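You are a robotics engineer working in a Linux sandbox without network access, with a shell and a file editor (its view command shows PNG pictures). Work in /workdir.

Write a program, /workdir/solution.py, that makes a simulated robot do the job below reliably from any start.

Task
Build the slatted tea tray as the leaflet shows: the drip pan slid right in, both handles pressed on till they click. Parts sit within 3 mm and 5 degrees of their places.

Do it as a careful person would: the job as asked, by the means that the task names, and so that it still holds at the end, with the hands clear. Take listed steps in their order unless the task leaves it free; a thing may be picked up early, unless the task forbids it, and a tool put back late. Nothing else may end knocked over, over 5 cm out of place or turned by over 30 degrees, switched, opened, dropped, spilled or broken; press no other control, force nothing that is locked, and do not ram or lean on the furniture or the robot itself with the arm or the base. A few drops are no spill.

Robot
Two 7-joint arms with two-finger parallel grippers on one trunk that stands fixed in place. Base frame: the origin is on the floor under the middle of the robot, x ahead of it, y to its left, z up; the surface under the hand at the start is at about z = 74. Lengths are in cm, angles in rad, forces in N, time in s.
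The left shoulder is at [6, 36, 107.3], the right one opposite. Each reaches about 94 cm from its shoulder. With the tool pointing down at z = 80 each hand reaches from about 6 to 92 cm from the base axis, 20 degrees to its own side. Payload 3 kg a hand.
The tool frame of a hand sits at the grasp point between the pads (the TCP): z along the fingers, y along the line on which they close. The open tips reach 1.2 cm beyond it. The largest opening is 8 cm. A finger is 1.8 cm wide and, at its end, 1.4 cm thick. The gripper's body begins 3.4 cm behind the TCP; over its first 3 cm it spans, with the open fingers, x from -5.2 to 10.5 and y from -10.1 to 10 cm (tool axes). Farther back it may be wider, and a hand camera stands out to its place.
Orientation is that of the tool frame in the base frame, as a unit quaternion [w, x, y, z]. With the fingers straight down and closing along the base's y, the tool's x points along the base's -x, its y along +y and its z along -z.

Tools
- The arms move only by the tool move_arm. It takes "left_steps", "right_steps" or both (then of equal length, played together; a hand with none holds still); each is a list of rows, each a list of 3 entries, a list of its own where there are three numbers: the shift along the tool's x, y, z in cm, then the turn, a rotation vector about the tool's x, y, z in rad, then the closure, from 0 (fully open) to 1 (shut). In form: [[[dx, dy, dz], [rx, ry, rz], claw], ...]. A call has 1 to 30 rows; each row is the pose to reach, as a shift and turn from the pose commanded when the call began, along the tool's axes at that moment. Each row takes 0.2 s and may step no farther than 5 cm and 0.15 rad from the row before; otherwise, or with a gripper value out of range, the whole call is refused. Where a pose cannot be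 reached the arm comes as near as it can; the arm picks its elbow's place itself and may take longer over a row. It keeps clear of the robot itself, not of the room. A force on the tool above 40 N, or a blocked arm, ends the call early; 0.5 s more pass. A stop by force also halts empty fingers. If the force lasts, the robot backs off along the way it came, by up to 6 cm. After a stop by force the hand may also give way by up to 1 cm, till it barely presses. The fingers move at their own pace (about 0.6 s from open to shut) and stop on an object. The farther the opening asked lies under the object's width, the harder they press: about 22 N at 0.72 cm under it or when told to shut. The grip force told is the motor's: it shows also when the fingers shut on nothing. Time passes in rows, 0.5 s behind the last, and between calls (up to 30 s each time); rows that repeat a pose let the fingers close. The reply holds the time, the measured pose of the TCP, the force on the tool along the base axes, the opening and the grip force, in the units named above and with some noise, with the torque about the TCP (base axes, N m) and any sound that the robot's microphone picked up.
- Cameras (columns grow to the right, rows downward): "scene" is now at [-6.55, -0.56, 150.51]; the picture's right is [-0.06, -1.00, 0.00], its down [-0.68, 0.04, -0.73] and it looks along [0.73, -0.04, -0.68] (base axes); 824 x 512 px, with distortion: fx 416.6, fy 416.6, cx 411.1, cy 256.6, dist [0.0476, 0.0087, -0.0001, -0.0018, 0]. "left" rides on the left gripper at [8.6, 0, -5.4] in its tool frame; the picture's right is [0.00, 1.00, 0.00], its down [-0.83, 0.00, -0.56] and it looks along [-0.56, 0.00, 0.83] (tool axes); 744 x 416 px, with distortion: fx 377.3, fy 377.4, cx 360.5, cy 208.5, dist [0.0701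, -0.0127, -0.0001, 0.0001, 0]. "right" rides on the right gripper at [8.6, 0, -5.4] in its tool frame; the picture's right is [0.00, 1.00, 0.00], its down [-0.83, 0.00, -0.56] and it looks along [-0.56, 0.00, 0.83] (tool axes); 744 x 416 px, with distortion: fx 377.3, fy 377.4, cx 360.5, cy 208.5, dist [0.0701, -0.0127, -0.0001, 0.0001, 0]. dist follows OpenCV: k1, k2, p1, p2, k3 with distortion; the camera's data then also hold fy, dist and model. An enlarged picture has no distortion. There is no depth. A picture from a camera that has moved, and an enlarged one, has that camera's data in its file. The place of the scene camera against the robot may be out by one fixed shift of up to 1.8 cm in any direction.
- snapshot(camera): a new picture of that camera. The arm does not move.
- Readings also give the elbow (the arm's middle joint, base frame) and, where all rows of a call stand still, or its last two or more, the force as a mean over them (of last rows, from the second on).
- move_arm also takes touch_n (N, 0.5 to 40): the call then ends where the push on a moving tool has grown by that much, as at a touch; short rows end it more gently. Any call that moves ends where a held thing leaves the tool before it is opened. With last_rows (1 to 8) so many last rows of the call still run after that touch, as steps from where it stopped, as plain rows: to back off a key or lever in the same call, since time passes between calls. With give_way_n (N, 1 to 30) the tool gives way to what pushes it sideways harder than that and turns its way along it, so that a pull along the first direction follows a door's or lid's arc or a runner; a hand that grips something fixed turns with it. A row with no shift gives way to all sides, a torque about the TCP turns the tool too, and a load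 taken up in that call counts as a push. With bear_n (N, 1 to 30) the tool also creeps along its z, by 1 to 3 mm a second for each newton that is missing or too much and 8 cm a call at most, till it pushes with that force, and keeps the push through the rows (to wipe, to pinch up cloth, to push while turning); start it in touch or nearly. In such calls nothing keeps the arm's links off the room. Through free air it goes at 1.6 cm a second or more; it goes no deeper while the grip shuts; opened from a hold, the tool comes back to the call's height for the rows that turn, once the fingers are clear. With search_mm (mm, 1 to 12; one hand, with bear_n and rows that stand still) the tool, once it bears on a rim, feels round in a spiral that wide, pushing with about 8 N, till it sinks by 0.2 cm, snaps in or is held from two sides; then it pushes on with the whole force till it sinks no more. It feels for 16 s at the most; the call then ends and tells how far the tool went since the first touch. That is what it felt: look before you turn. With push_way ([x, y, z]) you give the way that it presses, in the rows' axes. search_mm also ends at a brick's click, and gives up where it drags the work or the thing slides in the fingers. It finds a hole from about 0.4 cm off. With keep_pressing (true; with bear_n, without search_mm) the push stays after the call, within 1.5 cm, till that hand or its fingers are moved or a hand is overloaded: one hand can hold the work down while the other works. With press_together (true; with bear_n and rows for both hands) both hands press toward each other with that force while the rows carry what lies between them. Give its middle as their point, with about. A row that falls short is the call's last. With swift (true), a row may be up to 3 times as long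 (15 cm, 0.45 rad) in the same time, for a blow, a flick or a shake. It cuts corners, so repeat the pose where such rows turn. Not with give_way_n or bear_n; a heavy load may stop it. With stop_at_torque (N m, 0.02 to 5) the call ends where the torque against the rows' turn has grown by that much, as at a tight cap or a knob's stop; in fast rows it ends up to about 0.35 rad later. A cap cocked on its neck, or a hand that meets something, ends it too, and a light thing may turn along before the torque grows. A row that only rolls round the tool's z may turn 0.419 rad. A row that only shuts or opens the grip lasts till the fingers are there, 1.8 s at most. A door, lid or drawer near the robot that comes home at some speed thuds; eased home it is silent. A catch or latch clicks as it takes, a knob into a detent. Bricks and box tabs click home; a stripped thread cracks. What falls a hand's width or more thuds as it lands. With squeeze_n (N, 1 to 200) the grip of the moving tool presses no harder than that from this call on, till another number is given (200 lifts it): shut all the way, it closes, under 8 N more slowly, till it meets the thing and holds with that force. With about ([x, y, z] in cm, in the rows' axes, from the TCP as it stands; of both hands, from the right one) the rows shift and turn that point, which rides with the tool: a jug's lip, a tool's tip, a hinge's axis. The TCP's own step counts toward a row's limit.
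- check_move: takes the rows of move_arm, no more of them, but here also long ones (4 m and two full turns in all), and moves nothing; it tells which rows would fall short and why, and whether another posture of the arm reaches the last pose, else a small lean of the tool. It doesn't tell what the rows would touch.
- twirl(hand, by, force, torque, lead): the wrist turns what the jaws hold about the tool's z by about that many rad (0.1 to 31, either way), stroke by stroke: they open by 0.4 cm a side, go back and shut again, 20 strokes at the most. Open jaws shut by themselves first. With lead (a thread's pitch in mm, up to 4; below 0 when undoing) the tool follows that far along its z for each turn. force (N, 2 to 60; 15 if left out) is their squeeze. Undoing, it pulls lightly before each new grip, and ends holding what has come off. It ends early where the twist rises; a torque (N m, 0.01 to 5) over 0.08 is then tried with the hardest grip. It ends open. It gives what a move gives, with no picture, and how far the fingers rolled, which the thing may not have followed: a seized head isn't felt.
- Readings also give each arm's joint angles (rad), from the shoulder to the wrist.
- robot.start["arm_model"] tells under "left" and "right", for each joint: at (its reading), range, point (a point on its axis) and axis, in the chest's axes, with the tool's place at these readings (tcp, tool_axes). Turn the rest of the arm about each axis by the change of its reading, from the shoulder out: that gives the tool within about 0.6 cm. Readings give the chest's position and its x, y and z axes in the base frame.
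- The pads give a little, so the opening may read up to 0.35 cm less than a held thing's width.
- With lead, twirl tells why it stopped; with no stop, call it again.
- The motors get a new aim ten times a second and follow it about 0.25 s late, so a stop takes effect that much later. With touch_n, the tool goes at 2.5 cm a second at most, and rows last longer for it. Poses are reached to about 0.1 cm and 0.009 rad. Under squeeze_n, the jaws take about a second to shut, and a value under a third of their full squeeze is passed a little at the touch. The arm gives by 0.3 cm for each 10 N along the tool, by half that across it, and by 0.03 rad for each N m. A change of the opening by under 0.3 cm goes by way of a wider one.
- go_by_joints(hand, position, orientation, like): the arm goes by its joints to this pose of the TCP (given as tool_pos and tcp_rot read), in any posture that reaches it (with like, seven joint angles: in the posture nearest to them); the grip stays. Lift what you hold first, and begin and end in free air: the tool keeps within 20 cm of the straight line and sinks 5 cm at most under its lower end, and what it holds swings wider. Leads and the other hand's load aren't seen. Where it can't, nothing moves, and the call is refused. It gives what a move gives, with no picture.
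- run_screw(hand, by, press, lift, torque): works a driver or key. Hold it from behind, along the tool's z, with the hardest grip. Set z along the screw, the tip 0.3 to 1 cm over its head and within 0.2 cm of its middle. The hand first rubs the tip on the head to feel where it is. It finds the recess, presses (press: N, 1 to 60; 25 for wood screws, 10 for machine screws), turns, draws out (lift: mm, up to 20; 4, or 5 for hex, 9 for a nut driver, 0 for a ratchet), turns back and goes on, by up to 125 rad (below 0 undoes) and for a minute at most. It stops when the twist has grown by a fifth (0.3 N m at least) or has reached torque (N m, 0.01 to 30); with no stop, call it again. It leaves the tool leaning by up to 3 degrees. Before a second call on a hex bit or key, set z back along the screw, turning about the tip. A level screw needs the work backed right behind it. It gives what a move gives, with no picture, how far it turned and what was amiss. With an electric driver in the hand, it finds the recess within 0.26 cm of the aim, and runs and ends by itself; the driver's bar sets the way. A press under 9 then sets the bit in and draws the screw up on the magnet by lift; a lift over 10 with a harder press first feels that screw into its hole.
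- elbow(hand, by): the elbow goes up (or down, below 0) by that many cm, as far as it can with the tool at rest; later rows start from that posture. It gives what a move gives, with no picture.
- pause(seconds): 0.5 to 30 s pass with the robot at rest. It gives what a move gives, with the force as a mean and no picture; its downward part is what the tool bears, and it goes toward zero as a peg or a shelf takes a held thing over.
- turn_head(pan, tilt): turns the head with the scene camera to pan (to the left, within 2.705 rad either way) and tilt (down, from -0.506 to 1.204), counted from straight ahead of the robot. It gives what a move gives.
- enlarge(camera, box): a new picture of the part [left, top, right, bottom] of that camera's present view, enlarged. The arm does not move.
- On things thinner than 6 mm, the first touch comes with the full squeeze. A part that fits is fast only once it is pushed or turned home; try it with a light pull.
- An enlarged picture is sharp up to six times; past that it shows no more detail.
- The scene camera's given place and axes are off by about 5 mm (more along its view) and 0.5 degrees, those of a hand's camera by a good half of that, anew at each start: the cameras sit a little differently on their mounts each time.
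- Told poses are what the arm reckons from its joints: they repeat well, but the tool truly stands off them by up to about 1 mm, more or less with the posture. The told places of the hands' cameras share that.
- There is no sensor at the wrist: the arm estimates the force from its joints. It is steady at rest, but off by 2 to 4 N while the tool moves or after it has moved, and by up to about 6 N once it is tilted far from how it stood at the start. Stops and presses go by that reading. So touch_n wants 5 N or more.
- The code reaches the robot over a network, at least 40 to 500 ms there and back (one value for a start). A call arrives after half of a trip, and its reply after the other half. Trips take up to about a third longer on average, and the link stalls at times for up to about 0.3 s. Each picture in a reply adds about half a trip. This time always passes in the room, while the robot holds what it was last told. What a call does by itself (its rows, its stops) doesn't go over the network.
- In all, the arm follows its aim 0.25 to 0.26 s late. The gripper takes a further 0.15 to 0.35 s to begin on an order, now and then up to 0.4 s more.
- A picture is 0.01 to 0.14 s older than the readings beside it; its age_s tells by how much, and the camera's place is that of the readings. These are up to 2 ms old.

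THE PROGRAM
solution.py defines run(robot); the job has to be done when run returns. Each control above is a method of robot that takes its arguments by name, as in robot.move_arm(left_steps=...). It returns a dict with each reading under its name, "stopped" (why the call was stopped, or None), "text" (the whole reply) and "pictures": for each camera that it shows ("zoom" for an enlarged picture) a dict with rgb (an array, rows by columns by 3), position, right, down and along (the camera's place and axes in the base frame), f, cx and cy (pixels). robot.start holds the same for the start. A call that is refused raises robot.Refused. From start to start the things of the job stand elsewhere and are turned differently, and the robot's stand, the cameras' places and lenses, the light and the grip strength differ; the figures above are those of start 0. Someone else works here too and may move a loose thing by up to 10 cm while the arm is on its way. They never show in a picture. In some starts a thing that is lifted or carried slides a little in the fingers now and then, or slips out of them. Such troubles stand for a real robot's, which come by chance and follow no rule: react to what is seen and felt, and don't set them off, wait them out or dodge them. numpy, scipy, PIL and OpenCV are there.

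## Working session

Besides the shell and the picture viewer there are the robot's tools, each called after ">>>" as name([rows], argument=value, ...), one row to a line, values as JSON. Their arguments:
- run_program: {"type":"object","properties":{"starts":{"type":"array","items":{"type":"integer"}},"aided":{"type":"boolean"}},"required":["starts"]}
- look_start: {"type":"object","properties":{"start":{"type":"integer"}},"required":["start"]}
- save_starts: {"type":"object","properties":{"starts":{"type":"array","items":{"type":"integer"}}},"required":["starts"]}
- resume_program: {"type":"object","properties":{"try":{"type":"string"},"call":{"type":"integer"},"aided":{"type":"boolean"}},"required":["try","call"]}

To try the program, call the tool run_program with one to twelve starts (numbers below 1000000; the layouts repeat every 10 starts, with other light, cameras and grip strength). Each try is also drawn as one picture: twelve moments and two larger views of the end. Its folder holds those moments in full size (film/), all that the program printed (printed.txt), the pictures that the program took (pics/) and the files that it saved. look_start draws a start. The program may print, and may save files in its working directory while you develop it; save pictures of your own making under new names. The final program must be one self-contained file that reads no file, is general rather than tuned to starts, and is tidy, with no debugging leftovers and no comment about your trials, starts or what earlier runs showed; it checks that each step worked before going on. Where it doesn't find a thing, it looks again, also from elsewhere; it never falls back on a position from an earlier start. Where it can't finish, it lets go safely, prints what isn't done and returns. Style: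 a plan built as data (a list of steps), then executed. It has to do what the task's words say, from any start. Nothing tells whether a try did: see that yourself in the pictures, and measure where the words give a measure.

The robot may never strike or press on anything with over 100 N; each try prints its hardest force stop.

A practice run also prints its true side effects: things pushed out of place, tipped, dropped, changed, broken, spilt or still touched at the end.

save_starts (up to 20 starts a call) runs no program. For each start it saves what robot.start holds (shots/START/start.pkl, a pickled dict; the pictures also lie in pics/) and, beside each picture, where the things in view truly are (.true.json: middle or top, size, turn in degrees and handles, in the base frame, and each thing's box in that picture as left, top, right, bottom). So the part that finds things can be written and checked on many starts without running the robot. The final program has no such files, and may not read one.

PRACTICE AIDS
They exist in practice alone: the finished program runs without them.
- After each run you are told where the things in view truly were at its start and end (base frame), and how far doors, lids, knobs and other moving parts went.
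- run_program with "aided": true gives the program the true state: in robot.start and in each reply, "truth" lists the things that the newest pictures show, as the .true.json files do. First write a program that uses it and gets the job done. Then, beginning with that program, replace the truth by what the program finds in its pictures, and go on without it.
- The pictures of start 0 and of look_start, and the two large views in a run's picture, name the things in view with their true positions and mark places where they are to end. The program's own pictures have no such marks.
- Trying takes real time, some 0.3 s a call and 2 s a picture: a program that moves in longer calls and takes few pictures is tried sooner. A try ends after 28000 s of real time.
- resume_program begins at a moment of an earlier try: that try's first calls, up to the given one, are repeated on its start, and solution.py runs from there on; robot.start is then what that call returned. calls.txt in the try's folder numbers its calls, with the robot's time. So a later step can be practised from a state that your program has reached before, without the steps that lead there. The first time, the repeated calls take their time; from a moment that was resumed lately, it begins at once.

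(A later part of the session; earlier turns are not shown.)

```bash
cd /workdir && sed -n 290,402p src/e_job.py
```

```text
                           key=lambda part: apart(part.pose, self.frame.pose))
            if not parts:
                raise Trouble(f"no {kind} is to be seen")
            for part in (part for part in parts if not part.roll):
                if grips := self.table.usable(self.right, part, FITTING_GRIPS[kind]):
                    return part, grips
            turns = [self.table.quarter_turn(part, self.right) for part in parts if part.roll]
            if turns := [(move, after) for move, after in turns if move.grip]:
                self.set_upright(*min(turns, key=lambda turn: turn[0].cost))
            else:
                self.set_aside(parts)
        raise Trouble(f"no {kind} could be brought within reach")

    def stand_frame(self, room, costs_at):
        """Bring the frame to where the next work on it can be done, and clear its room."""
        for _ in range(8):
            grips = {0: BACK_WALL + FRONT_WALL, 1: BACK_WALL + PINCHES}.get(len(self.done), [])
            move, blockers = self.table.frame_site(self.arms, grips, room, costs_at)
            if blockers:
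                outlines = (hull(carry(move.goal, corners(block))) for block in room)
                self.set_aside(blockers, np.any([self.table.ground.cells(o) for o in outlines], axis=0))
            elif move.grip:
                self.shift(move)
            elif np.isfinite(move.cost):
                return self.recheck()
            else:
                self.push([self.table.frame])
        raise Trouble("the frame could not be brought to its place")

    def sliding_costs(self, poses, strict):
        arm, slack = self.right, 2.5 if strict else 1.2
        pans = [part for part in self.table.loose if part.kind == "pan"]
        grips = [grip for pan in pans for grip in self.table.usable(arm, pan, FITTING_GRIPS["pan"])] or PANEL_GRIPS
        fine = np.any([arm.manages(poses @ PAN_START @ grip.held, slack) & arm.manages(poses @ PAN_SEAT @ grip.held, slack)
                       for grip in grips], axis=0)
        fine &= self.table.ground.under(self.top, (poses @ PAN_START @ rigid(y=3.0))[:, :3, 3])
        return np.where(fine, by_the_door(poses @ PAN_START), np.inf)

    def laying_costs(self, poses, strict):
        seats = np.array([poses @ step.seat @ rigid(z=2.0) for step in self.plan if step.kind != "pan"])
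        slack = self.right.slack(seats).min(0)
        between_hands = 0.3 * np.maximum(poses[:, Y, 3] + 21.0, 0.0)
        costs = by_the_door(seats).max(0) + between_hands + 0.15 * np.maximum(5.0 - slack, 0.0)
        leeway = np.maximum(*(self.right.leeway(seats @ rigid(yaw=yaw)) for yaw in (0, 180))).min(0)
        return np.where(np.minimum(slack, leeway - 2.0) > (2.5 if strict else 1.2), costs, np.inf)

    # -- fitting

    def bring(self, step, above):
        """Fetch the step's part and hold it at the pose above (in its seat's axes).

        Gives its seat, turned the way that the part is held, and the hand's pose in the part's axes.
        """
        arm = self.right
        part, grips = self.fetch(step.kind)
        ways = [(grip, step.seat @ rigid(yaw=yaw)) for grip in grips
                for yaw in (0, 180) if yaw == 0 or part.kind != "pan"]
        ways = [(grip, seat) for grip, seat in ways if arm.manages(self.frame.pose @ seat @ above @ grip.held)]
        if not ways:
            raise Trouble(f"the {part.kind} cannot be turned the way that it has to go in")
        grip, seat = min(ways, key=lambda way: way[0].cost + 0.003 * (
            abs(arm.twist(part.pose @ way[0].held) - 30) + 2 * abs(arm.twist(self.frame.pose @ way[1] @ way[0].held) - 20)))
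        self.pick(arm, part, grip)
        self.table.loose.remove(part)
        # A part that is taken with a leaning hand rides up on its lower edge as the fingers square it.
        held = at_height(grip.held, arm.pose[Z, 3] - self.level - abs(arm.pose[Z, Y]) * grip.width / 2)
        if part.kind != "pan" and held[X, X] < 0:
            seat, held = seat @ rigid(yaw=180), rigid(yaw=180) @ held
        goal = self.frame.pose @ seat @ above @ held
        self.convey(arm, part, grip, goal @ rigid(0.8, 0.0, 1.0) @ inv(grip.held))
        views = [arm.look()]
        arm.move(goal)
        views.append(arm.look())
        slide, merit = fit_held(views, part.shape, arm.pose @ inv(held),
                                part.shape.bounds[1, Z] + TIP - held[Z, 3] - 0.2)
        print("moving: held", slide, merit, held[Z, 3] - grip.held[Z, 3])
        if merit < 0.6 or (np.abs(slide[[X, Z, PITCH]]) > (1.1, 0.35, 2.5)).any():
            raise Trouble(f"the {part.kind} has slid in the fingers")
        if part.kind != "pan":
            pose = refine(views[-1], part.shape, arm.pose @ inv(held) @ rigid(*slide[:Z], yaw=slide[YAW]),
                          {X: 0.1, Y: 0.1, YAW: 0.3}, reaches=(5, 3, 2))
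            self.locate_frame(views[-1], 0.8, [(pose, part.shape.boxes)])
            held = inv(pose) @ arm.pose
            print("moving: now", numbers(held))
        return self.frame.pose @ seat, held

    def slide_in(self, step):
        arm = self.right
        for pan in [part for part in self.table.loose if part.kind == "pan" and part.overlaps(self.frame)]:
            x, y, _, _, _, yaw = numbers(inv(self.frame.pose @ step.seat) @ pan.pose)
            if abs(x) < 1.0 and abs(yaw) < 10.0 and y > -4.0:
                return self.pinch_home()
            if abs(x) < 4.0 and abs(yaw) < 30.0 and y < 0.0:
                self.draw_out(pan, y + 17.5)
        self.fetch("pan")
        self.stand_frame([FRAME_ROOM, PAN_ROOM], self.sliding_costs)
        self.view_slot(1.0)
        seat, held = self.bring(step, rigid(y=-16.0, z=1.5))
        self.load = None

        def at(y, z):
            return seat @ rigid(y=y, z=z) @ held

        arm.move(at(-15.2, -0.1), at(-13.2, 0.4), at(-12.0, 0.15), pace=0.3, touch_n=12.0)
        arm.move(at(-3.6, 0.1), pace=0.6, touch_n=12.0)
        arm.open(2.6)
        self.pinch_home()

    def draw_out(self, pan, way):
        """Pull a pan that has stuck in the slot straight back."""
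        arm = self.right
        for grip in self.table.usable(arm, pan, PANEL_GRIPS)[:1]:
            self.pick(arm, pan, grip)
```

```bash
cd /workdir && cat src/b_vision.py
```

```text
# ---------------------------------------------------------------- seeing

HUES = {"pale": (39, 70), "frame": (-10, 38), "dark": (-15, 20)}


def ramp(value, low, high):
    return np.clip((value - low) / (high - low), 0.0, 1.0)


class View:
    """One picture, with its camera's pose and maps of where it shows each kind of wood."""

    def __init__(self, picture, mount=np.eye(4), shift=np.zeros(3), white=None, fingers=()):
        self.told = np.eye(4)
        axes = np.stack([picture["right"], picture["down"], picture["along"]], axis=1)
        self.told[:3, :3], self.told[:3, 3] = Rotation.from_matrix(axes).as_matrix(), picture["position"]
        self.pose, self.fingers = rigid(*shift) @ self.told @ mount, fingers
        self.focal, self.centre = picture["f"], np.array([picture["cx"], picture["cy"]])
        self.lens = picture.get("dist", (0.0, 0.0))
        self.size = np.array(picture["rgb"].shape[1::-1])
        rgb = picture["rgb"].astype(np.float32)
        self.light = cv2.GaussianBlur(np.log(rgb + 12), (0, 0), 0.8)
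        smooth = np.log(cv2.GaussianBlur(rgb, (0, 0), 0.9) + 14)
        self.tint = np.dstack([smooth[..., 0] - smooth[..., 1], smooth[..., 1] - smooth[..., 2]])
        self.white = self._table_tint() if white is None else white
        a, b = (self.tint - self.white).transpose(2, 0, 1)
        self.vivid, hue = np.hypot(a, b), np.degrees(np.arctan2(b, a))
        self.wood = {name: (ramp(self.vivid, 0.11, 0.22) * ramp(hue, low - 4, low + 4)
                            * ramp(hue, high + 4, high - 4)).astype(np.float32)
                     for name, (low, high) in HUES.items()}

    def _table_tint(self):
        """The table top is grey, so its tint is the camera's colour cast."""
        x, y = np.mgrid[57:92:1.0, -45:20:1.0]
        spots = self.pixels(np.c_[x.ravel(), y.ravel(), np.full(x.size, 74.0)])
        u, v = spots[self.shows(spots)].astype(int).T
        tints = self.tint[v, u]
        greyer = tints[tints.sum(1) <= np.percentile(tints.sum(1), 70)]
        return np.median(greyer, axis=0)

    def project(self, points):
        """Pixels of points that are given in the camera's axes."""
        flat = points[:, :2] / np.maximum(points[:, 2:], 0.5)
        square = np.minimum((flat ** 2).sum(1, keepdims=True), 2.5)
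        return flat * (1 + self.lens[0] * square + self.lens[1] * square ** 2) * self.focal + self.centre

    def pixels(self, points):
        return self.project(carry(inv(self.pose), points))

    def shows(self, pixels, margin=3):
        return ((pixels > margin) & (pixels < self.size - 1 - margin)).all(1)

    @staticmethod
    def read(image, pixels):
        pixels = pixels.astype(np.float32)
        return cv2.remap(image, pixels[..., 0], pixels[..., 1], cv2.INTER_LINEAR,
                         borderMode=cv2.BORDER_REPLICATE)

    def silhouette(self, part, grow=0):
        """Where the picture would show the part's wood."""
        mask = np.zeros(self.size[::-1], np.uint8)
        for block in part.shape.coloured:
            spots = self.pixels(carry(part.pose, corners(block)))
            cv2.fillConvexPoly(mask, cv2.convexHull(np.round(spots).astype(np.int32)), 1)
        return cv2.dilate(mask, np.ones((2 * grow + 1,) * 2, np.uint8))


class Edges:
    """The edge points of a shape that a view shows, and what the picture holds across each."""

    def __init__(self, view, shape, in_camera, blockers):
        eye = inv(in_camera)[:3, 3]
        points = carry(in_camera, shape.points)
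        seen = np.flatnonzero(view.shows(view.project(points)) & (points[:, 2] > 1.0))
        lifted = shape.points[seen] + 0.12 * shape.outward[seen]
        clear = ~crosses(shape.boxes, lifted, eye)
        for pose, boxes in [*blockers, *view.fingers]:
            into = inv(pose) @ view.pose @ in_camera
            clear &= ~crosses(boxes, carry(into, lifted), carry(into, [eye])[0])
        self.view, self.colour, seen = view, shape.colour, seen[clear]
        self.points, along = shape.points[seen], shape.along[seen]
        self.crosswise = np.abs(along[:, X]) < 0.7
        self.pixels = self.at(in_camera)
        step = view.project(carry(in_camera, self.points + 0.01 * along)) - self.pixels
        self.tangent = step / (np.linalg.norm(step, axis=1, keepdims=True) + 1e-9)
        self.normal = self.tangent @ [[0.0, 1.0], [-1.0, 0.0]]
        self.cm_per_pixel = points[seen, 2] / view.focal
        across = np.cross(along, self.points - eye)
        across /= np.linalg.norm(across, axis=1, keepdims=True) + 1e-9
        shift = view.project(carry(in_camera, self.points + 0.01 * across)) - self.pixels
        across *= np.sign((shift * self.normal).sum(1))[:, None]
        before, after = (crosses(shape.coloured, self.points + s * across, eye, -9.0) for s in (-0.15, 0.15))
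        self.side = after.astype(float) - before

    def __len__(self):
        return len(self.points)

    def at(self, in_camera):
        return self.view.project(carry(in_camera, self.points))

    def offsets(self, in_camera):
        """How far across its edge each point lies, in pixels, with the shape at another pose."""
        return ((self.at(in_camera) - self.pixels) * self.normal).sum(1)

    def _lines(self, image, steps):
        line = self.pixels[:, None] + self.normal[:, None] * steps[:, None]
        return sum(self.view.read(image, line + s * self.tangent[:, None]) for s in (-1.5, 0.0, 1.5)) / 3

    def contrast(self, reach):
        """Edge strength across each point at half-pixel steps, from -reach to reach."""
        line = self._lines(self.view.light, np.arange(-2 * reach - 1, 2 * reach + 2) / 2)
        change = line[:, 2:] - line[:, :-2]
        grey = change.mean(2)
        return np.sqrt(grey ** 2 + 4 * ((change - grey[..., None]) ** 2).sum(2))

    def border(self, reach, width=2):
        """How well the wood's colour ends across each point of the outline, at the same steps."""
        line = self._lines(self.view.wood[self.colour], np.arange(-2 * (reach + width), 2 * (reach + width) + 1) / 2)
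        return (line[:, 4 * width:] - line[:, :-4 * width]) * self.side[:, None]

    def nearest(self, reach):
        """The offset of the likeliest picture edge within reach of each point, and its weight."""
        strength = self.contrast(reach + 1)
        steps = np.arange(-2 * reach - 1, 2 * reach + 2) / 2
        left, mid, right = strength[:, :-2], strength[:, 1:-1], strength[:, 2:]
        peaks = (mid >= left) & (mid > right)
        best = np.argmax(peaks * mid * np.exp(-0.5 * (steps / reach) ** 2), axis=1)
        left, mid, right, found = (a[np.arange(len(best)), best] for a in (left, mid, right, peaks))
        offset = steps[best] + 0.25 * (left - right) / np.minimum(left - 2 * mid + right, -1e-6)
        return offset * found, found * ramp(mid, 0.015, 0.08)


def nudge(axis, amount):
    return rigid(*(amount * np.eye(6)[axis]))


def search(view, shape, pose, spans, blockers=()):
    """The pose, within spans {axis: size} of the given one, whose edges suit the picture best."""
    axes, sizes = list(spans), np.array(list(spans.values()), float)
    grid = np.array(list(itertools.product(np.linspace(-1, 1, 9), repeat=len(axes))))
    for _ in range(4):
        in_camera = inv(view.pose) @ pose
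        edges = Edges(view, shape, in_camera, blockers)
        if len(edges) < 12:
            break
        slopes = np.array([edges.offsets(in_camera @ nudge(a, s / 20)) * 20 for a, s in zip(axes, sizes)])
        pitch = np.percentile(np.abs(slopes).sum(0), 70) / 4
        reach = int(min(np.abs(slopes).sum(0).max(), 110)) + 2
        merit = 0.6 * ramp(edges.contrast(reach), 0.015, 0.09) + edges.border(reach, int(max(2, pitch / 2)))
        merit = ndimage.gaussian_filter1d(ndimage.maximum_filter1d(merit, int(pitch) + 1), 0.6 * pitch + 0.5)
        index = np.clip(np.round(2 * (grid @ slopes + reach)).astype(int), 0, 4 * reach)
        best = grid[np.argmax(merit[np.arange(len(edges)), index].mean(1) - 0.004 * (grid ** 2).sum(1))]
        pose = pose @ rigid(*(np.eye(6)[axes].T @ (best * sizes)))
        if pitch < 2.0:
            break
        sizes = sizes / 2.5
    return pose


def adjust(views, shape, in_camera, spreads, blockers=(), reaches=(4, 3, 2, 2), guess=0.0):
    """Fit numbers v, each expected within its spread of 0, so that in_camera(view, v) suits the views."""
    spreads = np.asarray(spreads, float)
    values = np.zeros(len(spreads)) + guess
    for reach in reaches:
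        slopes, misses, weights, scales = [], [], [], []
        for view in views:
            edges = Edges(view, shape, in_camera(view, values), blockers)
            if len(edges) < 12:
                continue
            offset, weight = edges.nearest(reach)
            rows = [edges.offsets(in_camera(view, values + 0.02 * s)) / 0.02 for s in np.diag(spreads)]
            slopes.append(np.array(rows).T)
            misses.append(offset)
            weights.append(weight * 25 / max(weight.sum(), 50))
            scales.append(np.hypot(0.6, 0.012 / edges.cm_per_pixel))
        if not slopes:
            break
        slope, miss, weight, scale = (np.concatenate(a) for a in (slopes, misses, weights, scales))
        change = np.zeros(len(spreads))
        for _ in range(4):
            trust = weight / (scale ** 2 + (miss - slope @ change) ** 2 * 2 / reach)
            change = np.linalg.solve((slope.T * trust) @ slope + np.eye(len(spreads)),
                                     (slope.T * trust) @ miss - values / spreads)
        values = values + change * spreads
    return values


def refine(view, shape, pose, spreads, blockers=(), reaches=(4, 3, 2, 2)):
    """The pose fitted to the picture's edges along the axes in spreads {axis: expected error}."""
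    basis = np.eye(6)[list(spreads)].T
    values = adjust([view], shape, lambda v, x: inv(v.pose) @ pose @ rigid(*(basis @ x)),
                    list(spreads.values()), blockers, reaches)
    return pose @ rigid(*(basis @ values))


@dataclass
class Likeness:
    """How well a picture bears a pose out; each share runs from 0 to 1."""
    edges: float = 0.0
    outline: float = 0.0
    ends: float = 0.0
    crosswise: float = 0.0      # as edges, but only of those that run across the part's length
    count: int = 0

    @property
    def fit(self):
        return (self.edges + self.outline) / 2

    @property
    def score(self):
        return (self.edges + self.outline + self.ends) / 3


def likeness(view, shape, pose, blockers=()):
    edges = Edges(view, shape, inv(view.pose) @ pose, blockers)
    if len(edges) < 12:
        return Likeness()
    offset, weight = edges.nearest(3)
    close = weight * (np.abs(offset) < np.hypot(1.2, 0.05 / edges.cm_per_pixel))
    border, rim = edges.border(0, 3)[:, 0], edges.side != 0
    tip = shape.coloured[:, 1, X].max() - 0.12
    ends = [border[rim & (s * edges.points[:, X] > tip)] for s in (-1, 1)]
    ends = [end.mean() for end in ends if len(end) > 2]
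    outline = border[rim].mean() if rim.any() else 0.0
    crosswise = np.average(close, weights=edges.crosswise + 0.02)
    return Likeness(close.mean(), outline, min(ends, default=outline), crosswise, len(edges))


def fit_lying(view, part, within, blockers=(), turn=8.0, rise=0.0):
    """A part fitted to a picture as it lies level, near where it is taken to be; rise is the doubt in its height."""
    upward = {Z: rise} if rise else {}
    pose = search(view, part.shape, part.pose, {X: within, Y: within, YAW: turn, **upward}, blockers)
    pose = refine(view, part.shape, pose, {X: 0.5, Y: 0.5, YAW: 3.0, **upward}, blockers)
    return part.at(pose), likeness(view, part.shape, pose, blockers)


def fit_held(views, shape, pose, depth):
    """How a part has slid in the fingers from the pose that it should have in the last view, and how well that suits.

    The hand has moved between the views, so only the part's own edges stay in place in them.
    depth: how far the part could sink and still be held.
    """
    in_camera, best, merit = inv(views[-1].pose) @ pose, np.zeros(6), 0.0

    def toll(slide):
        return (np.abs(slide[[X, Z, PITCH]]) > (0.28, 0.28, 2.0)) @ (0.04, 0.06, 0.1)

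    def placed(slide):
        return in_camera @ tilted((0, 0, 1.4), pitch=slide[PITCH]) @ rigid(*slide[:PITCH], 0.0, slide[YAW])

    starts = [np.array([x, 0.0, -z, 0.0, pitch, 0.0]) for x in (0.0, -0.3, 0.3, -0.6, 0.6, -0.9, 0.9)
              for z in np.arange(0.0, depth, 0.5) for pitch in (0.0, -6.0, 6.0)]
    for start in sorted(starts, key=toll):
        if merit < 0.95 - toll(start):
            slide = start + adjust(views, shape, lambda view, v: placed(start + v), (0.2, 0.1, 0.12, 0.3, 0.6, 0.3),
                                   reaches=(12, 8, 5, 3, 2))
            slide[Z] = max(slide[Z], -depth)
            likes = [likeness(view, shape, view.pose @ placed(slide)) for view in views]
            suits = np.mean([(like.edges, like.crosswise) for like in likes]) - toll(slide)
            best, merit = max((best, merit), (slide, suits), key=lambda pair: pair[1])
    return best, merit


def calibrate(views, frame):
    """How a hand camera truly sits, and where the frame stands, from views of the frame from several sides."""
    marks, spreads = corners(frame.shape.body), np.array([0.4] * 6 + [0.6, 0.6, 1.0])
    seen = [view.pixels(carry(fit_lying(view, frame, 2.0, turn=3.0, rise=1.0)[0].pose, marks)) for view in views]

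    def placed(v):
        return frame.pose @ rigid(v[6], v[7], yaw=v[8])

    def in_camera(view, v):
        return inv(view.told @ rigid(*v[:6])) @ placed(v)

    def misses(v):
        pixels = [view.project(carry(in_camera(view, v), marks)) for view in views]
        return np.r_[v / spreads, np.subtract(pixels, seen).ravel() / 6]

    guess = optimize.least_squares(misses, np.zeros(9), loss="soft_l1").x
    values = adjust(views, frame.shape, in_camera, spreads, reaches=(8, 6, 4, 3, 2, 2), guess=guess)
    return rigid(*values[:6]), frame.at(placed(values))


class Ground:
    """The table seen from straight above, as maps over a grid of the base's x and y."""
    STEP, LOW, HIGH = 0.25, np.array([46.0, -66.0]), np.array([104.0, 46.0])

    def __init__(self, view, level):
        self.view, self.level = view, level
        self.x, self.y = np.mgrid[self.LOW[0]:self.HIGH[0]:self.STEP, self.LOW[1]:self.HIGH[1]:self.STEP]

    def flat(self, image, height=0.0):
        """A map of an image of the view, for what lies at that height over the table."""
        spots = self.view.pixels(np.c_[self.x.ravel(), self.y.ravel(), np.full(self.x.size, self.level + height)])
        return self.view.read(image, spots.reshape(*self.x.shape, 2)) * self.view.shows(spots).reshape(self.x.shape)

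    def cells(self, outline):
        mask = np.zeros(self.x.shape, np.uint8)
        cv2.fillConvexPoly(mask, np.round((outline - self.LOW) / self.STEP).astype(np.int32)[:, ::-1], 1)
        return mask > 0

    def under(self, cells, points):
        """What a map holds under each point."""
        index = np.round((points[..., :2] - self.LOW) / self.STEP).astype(int)
        return cells[index[..., 0].clip(0, cells.shape[0] - 1), index[..., 1].clip(0, cells.shape[1] - 1)]

    def top_and_leaflet(self, parts):
        """The table top, which is plain grey, and the bright card that stands on it."""
        grey = self.flat(self.view.light.mean(2))
        plain = (self.flat(cv2.GaussianBlur(self.view.vivid, (0, 0), 1.0)) < 0.11) & (grey > 0)
        grey -= np.median(grey[plain])
        trend = np.stack([np.ones_like(grey), self.x, self.y], axis=-1)
        covered = np.any([self.cells(part.outline(4.0)) for part in parts if "slat" not in part.kind], axis=0)
        for _ in range(2):
            patch = ndimage.binary_opening(plain & (np.abs(grey) < 0.2), iterations=2)
            patch &= largest(patch | covered)
            grey = grey - trend @ np.linalg.lstsq(trend[patch], grey[patch], rcond=None)[0]
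        top = self.cells(hull(np.c_[self.x[patch], self.y[patch]]))
        card = ndimage.binary_opening((grey > 0.19) & ndimage.binary_erosion(top, iterations=8) & ~covered, iterations=2)
        return top, self.cells(hull(np.c_[self.x[card], self.y[card]])) if card.sum() > 400 else card

    def other_wood(self, parts):
        """Where there is wood that the parts do not account for."""
        known = sum(self.view.silhouette(part, 3) for part in parts) > 0
        wood = np.maximum(self.view.wood["pale"], self.view.wood["dark"]) * ~known
        return ndimage.binary_opening(self.flat(wood, 0.8) > 0.6, iterations=2)

    def _stamp(self, shape, pose, height):
        """Weights for a map: positive where the shape would show, negative beside it and off its ends."""
        half, eye = int((np.abs(shape.coloured[..., :2]).max() * 1.25 + 4) / self.STEP), self.view.pose[:3, 3]
        inside = np.zeros((2 * half + 1,) * 2, np.uint8)
        for k in np.argsort(-np.linalg.norm(carry(pose, shape.boxes.mean(1)) - eye, axis=1)):
            rays = carry(pose, corners(shape.boxes[k])) - eye
            spots = (eye + rays * (self.level + height - eye[Z]) / rays[:, 2:] - pose[:3, 3])[:, 1::-1]
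            spots = np.round(spots / self.STEP + half).astype(np.int32)
            cv2.fillConvexPoly(inside, cv2.convexHull(spots), int(k < len(shape.coloured)))
        gap = cv2.distanceTransform(1 - inside, cv2.DIST_L2, 3) * self.STEP
        along = np.abs(np.tensordot(pose[:2, 0], np.mgrid[-half:half + 1, -half:half + 1] * self.STEP, 1))
        ring, ends = (gap > 0.5) & (gap < 1.2), along > shape.coloured[..., X].max() + 0.4
        zones = (1.0, inside), (-0.5, ring & ~ends), (-0.5, ring & ends)
        return sum(weight * zone / max(zone.sum(), 1) for weight, zone in zones).astype(np.float32)

    def matches(self, image, shape, count, near):
        """Poses at which the image shows the shape as it would look near that place, best first."""
        height = shape.coloured[..., Z].mean()
        filled, yaws = self.flat(image, height), np.arange(0.0, shape.period, 6.0)
        stamps = (self._stamp(shape, rigid(*near, self.level, yaw=yaw), height) for yaw in yaws)
        merits = [cv2.filter2D(filled, -1, stamp, borderType=cv2.BORDER_CONSTANT) for stamp in stamps]
        merit, turn = np.max(merits, axis=0), np.argmax(merits, axis=0)
        peaks = np.argwhere((merit == ndimage.maximum_filter(merit, 11)) & (merit > 0.42))
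        peaks = sorted(map(tuple, peaks), key=lambda cell: -merit[cell])[:count]
        return [rigid(self.x[cell], self.y[cell], self.level, yaw=yaws[turn[cell]]) for cell in peaks]


def largest(mask):
    labels, _ = ndimage.label(mask)
    return mask & (labels == np.argmax(np.bincount(labels.ravel(), mask.ravel())))


def either_way(view, part, within, blockers=(), rise=0.0):
    """Fit a part that is not symmetric both ways round, and keep the way that suits better."""
    fits = [fit_lying(view, part.at(part.pose @ rigid(yaw=yaw)), within, blockers, rise=rise) for yaw in (0, 180)]
    return max(fits, key=lambda fit: fit[1].score)


def any_side_up(view, part, blockers=()):
    """Fit a part on whichever of its faces it lies."""
    fits = [fit_lying(view, part, 1.0, blockers, turn=5.0)]
    if ROLLS[part.kind]:
        fits += [either_way(view, Part(part.kind, part.pose, roll), 2.0, blockers) for roll in (0, *ROLLS[part.kind])]
    return max(fits, key=lambda fit: fit[1].fit + 0.05 * (fit[0].roll == part.roll) - 0.05 * (fit[0].roll == 180))


def guess_frame(ground):
    """Rough poses of the frame, each good to within a half turn."""
    image, shape = ground.view.wood["frame"], SHAPES["frame"]
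    places = [pose[:2, 3] for pose in ground.matches(image, shape, 1, (78.0, -12.0))]
    return [pose for place in places for pose in ground.matches(image, shape, 2, place)]


def slot_side(views, frame):
    """The frame, or the frame turned by half: as the views show the table through its slot, or not."""
    ways, vote = [frame, Part("frame", frame.pose @ rigid(yaw=180))], 0.0
    for view in views:
        shown = [view.silhouette(way).astype(float) for way in ways]
        vote += ((shown[0] - shown[1]) * (view.wood["frame"] - 0.5)).sum()
    return ways[int(vote < 0)]


def find_loose(ground, wanted, known, near=(72.0, -10.0)):
    """The parts in wanted {kind: count} that lie on the table, apart from those known."""
    view, blockers, found = ground.view, [part.solid() for part in known], []
    taken = sum((view.silhouette(part, 1) for part in known), np.zeros(view.size[::-1])) > 0
    wanted, long = wanted.copy(), sorted(wanted.keys() - {"handle"})
    # A handle looks much like the end of a slat, so the long parts are accounted for first.
    for roll, kinds in itertools.product((0, 90, 180), (long, ["handle"])):
        models = [Part(kind, None, roll) for kind in kinds if wanted[kind] and roll in (0, *ROLLS[kind])]
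        fits = [(either_way if model.shape.period > 180 else fit_lying)(view, model.at(pose), 1.2, blockers)
                for model in models
                for pose in ground.matches(view.wood[model.shape.colour] * ~taken, model.shape,
                                           2 * wanted[model.kind] + 4, near)]
        # A short part also suits a stretch of a longer one, so length counts too.
        for part, like in sorted(fits, key=lambda fit: -fit[1].score - 0.03 * fit[0].shape.bounds[1, X]):
            own = view.silhouette(part) > 0
            clear = part.kind == "pan" or not any(part.overlaps(other) for other in known)
            if wanted[part.kind] and clear and like.score > 0.55 and taken[own].mean() < 0.4:
                found.append(part)
                wanted[part.kind] -= 1
                taken |= own
    return found


class Clues:
    """What a view tells of where there is wood of a colour that the known parts do not account for."""
    STEP = 3

    def __init__(self, view, colour, known, level):
        self.view = view
        v, u = np.mgrid[0:view.size[1]:self.STEP, 0:view.size[0]:self.STEP]
        rays = np.c_[(np.c_[u.ravel(), v.ravel()] - view.centre) / view.focal, np.ones(u.size)]
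        depth = (level - view.pose[Z, 3]) / np.minimum(rays @ view.pose[Z, :3], -1e-3)
        alike = np.zeros(u.size, bool)
        solids = [(part.pose, part.shape.opaque,
                   len(part.shape.coloured) * ((part.shape.colour == "pale") == (colour == "pale"))) for part in known]
        solids += [(pose, boxes + [[-0.4], [0.4]], 0) for pose, boxes in view.fingers]
        for pose, boxes, count_alike in solids:
            camera = inv(pose) @ view.pose
            enter, leave = passages(boxes, camera[None, :3, 3], rays @ camera[:3, :3].T)
            enter = np.where((enter < leave) & (enter > 0), enter, np.inf)
            alike = np.where(enter.min(1) < depth, enter.argmin(1) < count_alike, alike)
            depth = np.minimum(depth, enter.min(1))
        pixels = view.project(rays)
        wood = view.read(view.wood[colour], pixels.reshape(*u.shape, 2))
        worth = np.where(ndimage.binary_dilation(alike.reshape(u.shape), iterations=2), 0.3, 1.0)
        self.merits = (worth * wood - 1.2 * (1 - wood)) * view.shows(pixels, 5).reshape(u.shape)
        self.depth = depth.reshape(u.shape)

    def at(self, points):
        """Up to 1 where the view shows such wood, below 0 where it shows none, and 0 where the point is hidden."""
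        seen = carry(inv(self.view.pose), points)
        cells = (seen[..., :2] / np.maximum(seen[..., 2:], 0.5) * self.view.focal + self.view.centre) / self.STEP
        u, v = np.moveaxis(np.round(cells).astype(int).clip(0, np.array(self.depth.shape[::-1]) - 1), -1, 0)
        return self.merits[v, u] * (seen[..., Z] < self.depth[v, u])


def find_stray(clues, kind, spots):
    """The part, lying at any slant near the spots, that accounts best for the clues; and how well it does."""
    def merit(points):
        return np.mean([clue.at(points) for clue in clues], axis=0)

    seeds, dice, found = spots[merit(spots) > 0.4], np.random.default_rng(0), [(None, 0.0)]
    for roll in (0, *ROLLS[kind]) if kind == "handle" else (0,):
        if len(seeds) < 10:
            break
        shape = Part(kind, None, roll).shape
        middle = around(shape.coloured).mean(0)
        points = np.concatenate([underside(block, 0.9) + (0, 0, z) for block in shape.coloured + [[0.15], [-0.15]]
                                 for z in (0.0, np.ptp(block[:, Z]))]) - middle
        points = points[dice.permutation(len(points))[:90]]
        a, b = dice.choice(seeds, (2, 3000))
        x, y, z = (b - a).T
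        values = np.c_[(a + b) / 2, 0 * x, -np.degrees(np.arctan2(z, np.hypot(x, y))), np.degrees(np.arctan2(y, x))]
        for spread in 0.88 ** np.arange(25):
            merits = merit(carry(stack_of(values), points)).mean(1)
            best = values[np.argsort(-merits)[:25]]
            steps = dice.normal(size=(600, 6)) * spread * (1.2, 1.2, 0.6, 0.0, 6.0, 8.0)
            values = np.r_[best, best.repeat(24, axis=0) + steps]
        found.append((Part(kind, rigid(*best[0]) @ rigid(*-middle), roll), merits.max()))
    return max(found, key=lambda pair: pair[1])
```

```bash
cd /workdir && cat src/a_geometry.py src/c_arms.py
```

```text
"""Build the slatted tea tray: drip pan, bearers, dark slats, pale slats, handles.

Lengths are in cm and angles in degrees. A pose is a 4 x 4 matrix; a part's own axes have their
origin under its middle, x along its length and z up.
"""
import collections
import contextlib
import copy
import functools
import itertools
from dataclasses import dataclass

import cv2
import numpy as np
from scipy import ndimage, optimize, spatial
from scipy.spatial.transform import Rotation

inv = np.linalg.inv
X, Y, Z, ROLL, PITCH, YAW = range(6)


# ---------------------------------------------------------------- poses

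def rigid(x=0.0, y=0.0, z=0.0, roll=0.0, pitch=0.0, yaw=0.0):
    pose = np.eye(4)
    pose[:3, :3] = Rotation.from_euler("xyz", (roll, pitch, yaw), degrees=True).as_matrix()
    pose[:3, 3] = x, y, z
    return pose


def stack_of(values):
    """Many poses at once, from rows of six numbers."""
    poses = np.tile(np.eye(4), (len(values), 1, 1))
    poses[:, :3, :3] = Rotation.from_euler("xyz", values[:, ROLL:], degrees=True).as_matrix()
    poses[:, :3, 3] = values[:, :ROLL]
    return poses


def numbers(pose):
    """The six numbers from which rigid() makes this pose."""
    return np.r_[pose[:3, 3], Rotation.from_matrix(pose[:3, :3]).as_euler("xyz", degrees=True)]


def carry(pose, points):
    """The points as a pose, or as each of a stack of poses, places them."""
    return np.asarray(points, float) @ np.swapaxes(pose[..., :3, :3], -1, -2) + pose[..., None, :3, 3]


def raised(pose, height):
    return rigid(z=height) @ pose


def at_height(pose, height):
    return raised(pose, height - pose[Z, 3])


def heading(pose):
    return np.degrees(np.arctan2(pose[..., 1, 0], pose[..., 0, 0]))


def wrap(angle):
    return (angle + 180.0) % 360.0 - 180.0


def apart(a, b):
    """Level distance between two poses."""
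    return np.linalg.norm(a[..., :2, 3] - b[..., :2, 3], axis=-1)


def turn_between(a, b):
    return np.abs(wrap(heading(a) - heading(b)))


def tilted(point, **angles):
    """A turn about the given point."""
    return rigid(*point) @ rigid(**angles) @ inv(rigid(*point))


def box(x0, x1, y0, y1, z0, z1):
    return np.sort([[x0, y0, z0], [x1, y1, z1]], axis=0)


def around(blocks):
    return np.array([blocks[:, 0].min(0), blocks[:, 1].max(0)])


def corners(block):
    return np.array(list(itertools.product(*block.T)))


def underside(block, spacing):
    """Points that cover the bottom of a box."""
    x, y = (np.linspace(a, b, int((b - a) / spacing) + 2) for a, b in block.T[:2])
    return np.array([(a, b, block[0, Z]) for a in x for b in y])


def hull(points):
    return cv2.convexHull(np.ascontiguousarray(points[:, :2], np.float32))[:, 0]


def passages(boxes, points, ways):
    """At what share of its way the line from each point enters and leaves each box."""
    ways = np.where(np.abs(ways) < 1e-9, 1e-9, ways)[:, None]
    a, b = (boxes[:, 0] - points[:, None]) / ways, (boxes[:, 1] - points[:, None]) / ways
    return np.minimum(a, b).max(2), np.maximum(a, b).min(2)


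def crosses(boxes, points, eye, start=0.0):
    """Which of the sight lines from points to eye meet one of the boxes, beyond the share start."""
    enter, leave = passages(boxes, points, eye - points)
    return ((enter < leave) & (leave > start) & (enter < 1.0)).any(1)


# ---------------------------------------------------------------- the parts of the kit

class Shape:
    """A part as a union of boxes, with points along its edges for fitting it to pictures.

    wood: boxes in the part's colour; turned: round posts in that colour, of which only the foot is fitted;
    tin: boxes of which only the top rim is fitted; extra: pieces that only take up room.
    """

    def __init__(self, colour, wood, turned=(), tin=(), extra=(), bevel=0.04, spacing=0.25):
        self.colour, self.period = colour, 360.0 if tin else 180.0
        self.coloured = np.array([*wood, *turned], float)
        self.boxes = np.array([*wood, *turned, *tin, *extra], float)
        self.bounds, self.body = around(self.boxes), around(self.boxes[:len(self.boxes) - len(extra)])
        self.opaque = np.array([*wood, *turned, *(block * (1.0, 1.0, 0.05) for block in tin)], float)
        self.upright = np.eye(4)
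        edges = [self._edges(block, bevel, spacing) for block in wood]
        edges += [self._foot(block, spacing) for block in turned] + [self._rim(block, spacing) for block in tin]
        self.points, self.along, self.outward = (np.concatenate(e) for e in zip(*edges))

    @functools.cache
    def rolled(self, roll):
        """The shape as it lies after a roll about its length; its upright tells where the part's own axes went."""
        low, high = np.sort(carry(rigid(roll=roll), self.bounds), axis=0)
        other, pose = copy.copy(self), rigid(0.0, -(low[Y] + high[Y]) / 2, -low[Z], roll)
        for name in ("boxes", "coloured", "opaque", "bounds", "body"):
            setattr(other, name, np.sort(carry(pose, getattr(self, name)), axis=-2))
        other.along, other.outward = self.along @ pose[:3, :3].T, self.outward @ pose[:3, :3].T
        other.points, other.upright = carry(pose, self.points), pose
        other.period = 360.0 if roll == 90 and len(self.boxes) > 1 else 180.0
        return other

    def _edges(self, block, bevel, spacing):
        points, along, outward = [], [], []
        for axis in range(3):
            a, b = np.eye(3)[(axis + 1) % 3], np.eye(3)[(axis + 2) % 3]
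            count = max(1, int((block[1, axis] - block[0, axis]) / spacing))
            share = np.outer((np.arange(count) + 0.5) / count, np.eye(3)[axis])
            sides = np.array([a + b, a - b, b - a, -a - b])
            for corner in (0 * a, a, b, a + b):
                line = block[0] + (share + corner) * (block[1] - block[0])
                probes = (line[:, None] + 0.02 * sides)[:, :, None]
                solid = ((probes > self.boxes[:, 0]) & (probes < self.boxes[:, 1])).all(3).any(2)
                edge = solid.sum(1) % 2 == 1
                out = -(solid[edge] @ sides) / np.sqrt(2)
                points.append(line[edge] - 0.41 * bevel * out * (solid[edge].sum(1) == 1)[:, None])
                along.append(np.tile(np.eye(3)[axis], (edge.sum(), 1)))
                outward.append(out)
        return np.concatenate(points), np.concatenate(along), np.concatenate(outward)

    @staticmethod
    def _foot(block, spacing):
        radius = np.ptp(block[:, X]) / 2
        angles = np.arange(0.0, 2 * np.pi, spacing / radius / 2)
        out, along = (np.c_[np.cos(a), np.sin(a), 0 * a] for a in (angles, angles + np.pi / 2))
        return (*block.mean(0)[:2], block[0, Z]) + radius * out, along, (out - (0, 0, 1)) / np.sqrt(2)

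    @staticmethod
    def _rim(block, spacing):
        (x0, y0, _), (x1, y1, top) = block
        ends = [((x, y0 + 1), (x, y1 - 1)) for x in (x0, x1)] + [((x0 + 1, y1), (x1 - 1, y1))]
        lines = [np.linspace(a, b, int(np.hypot(*np.subtract(b, a)) / spacing / 2)) for a, b in ends]
        flat = np.concatenate(lines)
        along = np.concatenate([np.tile(np.eye(3)[k], (len(line), 1)) for k, line in zip((1, 1, 0), lines)])
        return np.c_[flat, np.full(len(flat), top)], along, np.tile([0.0, 0.0, 1.0], (len(flat), 1))


WALL_TOP, DOWEL_TOP, FLOOR_TOP, POCKET_FLOOR = 5.2, 6.2, 0.5, 2.6
BEARER_Y, DOWEL_X, DOWEL_Y = 4.2, 9.85, 2.5
BEARER_HEIGHT, NOTCH_FLOOR, SLAT_HEIGHT, HANDLE_HEIGHT = 1.75, 1.0, 1.6, 3.0
NOTCH_X = [2.8 * (k - 2.5) for k in range(6)]


def frame_shape():
    wood = [box(-10.65, 10.65, -8, 8, 0, FLOOR_TOP), box(-9.05, 9.05, 6.8, 8, FLOOR_TOP, WALL_TOP),
            box(-9.05, 9.05, -8, -6.8, 2.55, WALL_TOP)]
    for s in (-1, 1):
        wood += [box(9.75 * s, 10.65 * s, -8, 8, FLOOR_TOP, WALL_TOP),
                 box(9.05 * s, 9.75 * s, -8, 8, FLOOR_TOP, 2.55),
                 box(8.0 * s, 9.05 * s, -8, 6.8, FLOOR_TOP, 2.55)]
        wood += [box(9.05 * s, 9.75 * s, y0, y1, 2.55, WALL_TOP)
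                 for y0, y1 in ((-8, -4.91), (-3.49, 3.49), (4.91, 8))]
    dowels = [box(x - 0.33, x + 0.33, y - 0.33, y + 0.33, WALL_TOP, DOWEL_TOP)
              for x in (-DOWEL_X, DOWEL_X) for y in (-DOWEL_Y, DOWEL_Y)]
    return Shape("frame", wood, extra=dowels, spacing=0.35)


def bearer_shape():
    ends = [-9.69] + [x + s * 0.71 for x in NOTCH_X for s in (-1, 1)] + [9.69]
    teeth = [box(a, b, -0.65, 0.65, NOTCH_FLOOR, BEARER_HEIGHT) for a, b in zip(ends[::2], ends[1::2])]
    return Shape("pale", [box(-9.69, 9.69, -0.65, 0.65, 0, NOTCH_FLOOR)] + teeth, spacing=0.2)


SLAT = [box(-6.7, 6.7, -0.65, 0.65, 0, SLAT_HEIGHT)]
SHAPES = {
    "frame": frame_shape(),
    "pan": Shape("pale", [box(-8.6, 8.6, -0.6, 0.6, 0, 2.6)], tin=[box(-7.86, 7.86, 0.6, 15.2, 0, 1.8)],
                 extra=[box(-0.85, 0.85, -2.6, -0.6, 0.45, 2.15)]),
    "bearer": bearer_shape(),
    "dark slat": Shape("dark", SLAT, spacing=0.15),
    "pale slat": Shape("pale", SLAT, spacing=0.15),
    "handle": Shape("pale", [box(-3.8, 3.8, -0.7, 0.7, 1.6, HANDLE_HEIGHT)],
                    turned=[box(x - 0.7, x + 0.7, -0.7, 0.7, 0, 1.6) for x in (-DOWEL_Y, DOWEL_Y)],
                    bevel=0.2, spacing=0.12),
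}
ROLLS = {"frame": (), "pan": (), "bearer": (90, 180), "dark slat": (90,), "pale slat": (90,), "handle": (90, 180)}


@dataclass(eq=False)
class Part:
    kind: str
    pose: np.ndarray
    roll: int = 0       # 90 if it lies on its side, 180 if on its back

    @property
    def shape(self):
        return SHAPES[self.kind].rolled(self.roll) if self.roll else SHAPES[self.kind]

    def at(self, pose):
        return Part(self.kind, pose, self.roll)

    def solid(self):
        return self.pose, self.shape.boxes

    def overlaps(self, other, margin=0.0):
        return cv2.intersectConvexConvex(self.outline(margin), other.outline())[0] > 0

    def resembles(self, other, within):
        return self.kind == other.kind and apart(self.pose, other.pose) < within

    def outline(self, margin=0.0):
        """The corners of its footprint on the table."""
        return hull(carry(self.pose, corners(self.shape.bounds + margin * np.array([[-1.0], [1.0]]))))


# ---------------------------------------------------------------- the arms
# A hand's pose has its origin at the TCP, z up the fingers and y along the line on which they
# close; its camera rides on the -x side.

TOOL = np.diag([-1.0, 1.0, -1.0, 1.0])
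TIP, WIDEST, TRAVEL_HEIGHT = 1.2, 8.0, 13.0


class Trouble(Exception):
    """Something did not go as it should, so the step has to be looked at afresh."""


def hand_boxes(opening):
    """The two fingers, which thicken toward their roots, and last the gripper's body."""
    fingers = [box(-0.95, 0.95, s * opening / 2, s * (opening / 2 + thick), low, high)
               for s in (-1, 1) for thick, low, high in ((1.4, -TIP, 0.8), (1.8, 0.8, 2.0), (2.6, 2.0, 3.4))]
    return np.array([*fingers, box(-10.5, 5.2, -10.1, 10.1, 3.4, 6.4)])


@functools.lru_cache
def hand_points(opening):
    """Points under the hand, and up the two sides of its body that overhang when it leans."""
    blocks = hand_boxes(opening)
    sides = itertools.product(blocks[-1, :, X], np.linspace(*blocks[-1, :, Y], 15), (4.9, 6.4, 7.9))
    return np.concatenate([*(underside(block, 0.9) for block in blocks), list(sides)])


class Link:
    """The robot, with its latest readings and how often a snap fit was heard to take and to come loose."""

    def __init__(self, robot):
        self.robot, self.readings, self.snaps, self.pops = robot, dict(robot.start), 0, 0

    def call(self, control, **arguments):
        try:
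            reply = getattr(self.robot, control)(**arguments)
        except self.robot.Refused as refusal:
            raise Trouble(f"{control} was refused: {refusal}") from refusal
        self.readings.update(reply)
        heard = str(reply.get("heard"))
        self.snaps += heard.count("snap")
        self.pops += heard.count("pop")
        return reply


class Arm:
    SPAN = 71.9                 # from shoulder to wrist, stretched out
    WRIST = 20.7, 8.8           # the wrist lies so far up the hand, and so far in toward the shoulder
    TWIST = -105.0, 190.0       # how far the hand turns from pointing outward
    RESTING = [0.0, -0.38, 0.0, 2.09, 0.0, 1.43, 0.0]
    ELBOW_OUT = [0.11, 0.38, 0.08, 2.03, -0.04, 0.74, 0.21]
    ELBOW_IN = [0.75, 0.45, -0.59, 2.02, 0.35, 0.77, -0.05]

    def __init__(self, link, side, posture):
        self.link, self.side, self.posture = link, side, posture
        self.outer = 1 if side == "left" else -1
        self.shoulder = np.array([6.0, 36.0 * self.outer, link.readings["chest position"][Z]])
        self.ready = rigid(65.0, 25.0 * self.outer, 96.0)
        self.resting, self.claw, self.held_width = False, 0.0, None
        self.mount, self.white = np.eye(4), None
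        self.door = -50.0           # how far to the right the hand may go
        self.aim = self.pose        # the commanded pose, from which the rows count

    def reading(self, name):
        return self.link.readings[f"{self.side}_{name}"]

    @property
    def pose(self):
        tool = rigid(*self.reading("tool_pos"))
        tool[:3, :3] = Rotation.from_quat(np.roll(self.reading("tcp_rot"), -1)).as_matrix()
        return tool @ TOOL

    @property
    def width(self):
        return self.reading("gripper_width")

    # -- what it can reach; these take one pose or a stack of them

    def outward(self, poses):
        way = (poses[..., :3, 3] - self.shoulder) * (1, 1, 0)
        return way / np.linalg.norm(way, axis=-1, keepdims=True)

    def bearing(self, poses):
        way = self.outward(poses)
        return np.degrees(np.arctan2(way[..., Y], way[..., X]))

    def twist(self, poses):
        middle = np.mean(self.TWIST)
        return wrap(self.outer * (self.bearing(poses) - heading(poses)) - middle) + middle

    def slack(self, poses):
        """By how much the arm could stretch farther."""
        up = poses[..., :3, 2]
        way = poses[..., :3, 3] + self.WRIST[0] * up - self.shoulder
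        along = (way * up).sum(-1)
        return self.SPAN - np.hypot(along, np.sqrt((way ** 2).sum(-1) - along ** 2) - self.WRIST[1])

    def leeway(self, poses):
        """How much farther right the hand could go: there the elbow nears the open door, and the hand the wall."""
        return poses[..., Y, 3] - self.door - 0.03 * np.maximum(self.twist(poses), 0.0)

    def manages(self, poses, slack=0.8):
        twist, leans_back = self.twist(poses), (poses[..., :3, 2] * self.outward(poses)).sum(-1)
        return ((self.slack(poses) > slack) & (twist > self.TWIST[0]) & (twist < self.TWIST[1])
                & (leans_back < 0.2) & (self.leeway(poses) > 0))

    def within_reach(self, pose, slack=0.6):
        pose = rigid(y=max(0.0, -1.5 - self.leeway(pose))) @ pose
        return rigid(*(1.05 * min(0.0, self.slack(pose) - slack) * self.outward(pose))) @ pose

    # -- moving

    def line(self, start, goal, pace=4.0, pivot=np.eye(4), bow=0.0):
        """Poses from start to goal, one a row: the pivot goes straight, or bows toward the robot."""
        first, last = (numbers(pose @ pivot) for pose in (start, goal))
        last[YAW] = first[YAW] + (self.bearing(goal) - self.bearing(start)
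                                  - self.outer * (self.twist(goal) - self.twist(start)))
        turns = np.abs(last - first)[ROLL:].sum() / min(7.5, 3.0 + 1.5 * pace)
        rows = int(max((np.linalg.norm((last - first)[:ROLL]) + 3 * bow) / pace, turns)) + 1
        way = np.linspace(first, last, rows + 1)
        way[:, X] -= bow * np.sin(np.linspace(0, np.pi, rows + 1))
        return [self.within_reach(rigid(*values) @ inv(pivot), 0.2) for values in way[1:]]

    def play(self, poses, **options):
        """Go through the poses; tells why the arm was stopped, if it was."""
        for first in range(0, len(poses), 26):
            steps = [TOOL @ inv(self.aim) @ pose @ TOOL for pose in poses[first:first + 26]]
            rows = [[step[:3, 3].tolist(), Rotation.from_matrix(step[:3, :3]).as_rotvec().tolist(), self.claw]
                    for step in steps]
            stopped = self.link.call("move_arm", **{f"{self.side}_steps": rows}, **options)["stopped"]
            goal = poses[first + len(rows) - 1]
            miss = numbers(inv(goal) @ self.pose)
            self.aim = self.pose if stopped or "bear_n" in options else goal @ rigid(*(0.3 * miss))
            if self.held_width and self.width < self.held_width - min(0.5, self.held_width / 2):
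                self.held_width = None
                raise Trouble("the part slipped out of the fingers")
            if stopped:
                return stopped
        return None

    def feel(self, *goals, pace=0.5, **options):
        """Go through the goals in straight lines; tells why the arm was stopped, if it was."""
        stops = [self.aim, *goals]
        return self.play([pose for a, b in zip(stops, goals) for pose in self.line(a, b, pace)], **options)

    def move(self, *goals, pace=4.0, **options):
        self.arrive(goals[-1], self.feel(*goals, pace=pace, **options))

    def arrive(self, goal, stopped):
        miss = inv(goal) @ self.pose
        if stopped or np.linalg.norm(miss[:3, 3]) > 1.0 or Rotation.from_matrix(miss[:3, :3]).magnitude() > 0.07:
            raise Trouble(f"the {self.side} hand did not get there ({stopped or 'it fell short'})")

    def set_opening(self, opening):
        """The fingers go to this opening with the next rows."""
        self.claw, self.held_width = float(1.0 - opening / WIDEST), None

    def open(self, opening):
        self.set_opening(opening)
        self.play([self.aim])

    def shut_on(self, width, doubt=0.0):
        self.open(0.0)
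        if not max(width - 0.3, width / 2) - doubt < self.width < width + 0.08 + doubt:
            raise Trouble(f"the fingers shut to {self.width:.2f} cm on what should be {width:.1f} cm wide")
        self.held_width = self.width

    def _swing(self, goal, posture):
        turn = np.roll(Rotation.from_matrix((goal @ TOOL)[:3, :3]).as_quat(), 1)
        reply = self.link.call("go_by_joints", hand=self.side, position=goal[:3, 3].tolist(),
                               orientation=turn.tolist(), like=posture)
        self.aim = self.pose if reply["stopped"] else goal
        self.arrive(goal, reply["stopped"])

    def travel(self, goal, height):
        """Take the empty hand to the goal by way of that height."""
        if self.resting:
            self._swing(self.ready, self.posture)
            self.resting = False
        ways = [at_height(pose, height) for pose in (self.aim, goal) if pose[Z, 3] < height - 0.5]
        self.move(*ways, goal)

    def rest(self, height):
        """Draw the hand back, out of the scene camera's way."""
        if not self.resting:
            if self.pose[Z, 3] < self.ready[Z, 3] + 2.0:
                self.travel(self.ready, height)
            self._swing(rigid(50.0, 37.0 * self.outer, 122.0), self.RESTING)
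            self.resting = True

    def look(self):
        picture = self.link.call("snapshot", camera=self.side)["pictures"][self.side]
        view = View(picture, self.mount, white=self.white, fingers=[(self.pose, hand_boxes(self.width)[:-1])])
        self.white = view.white
        return view
```

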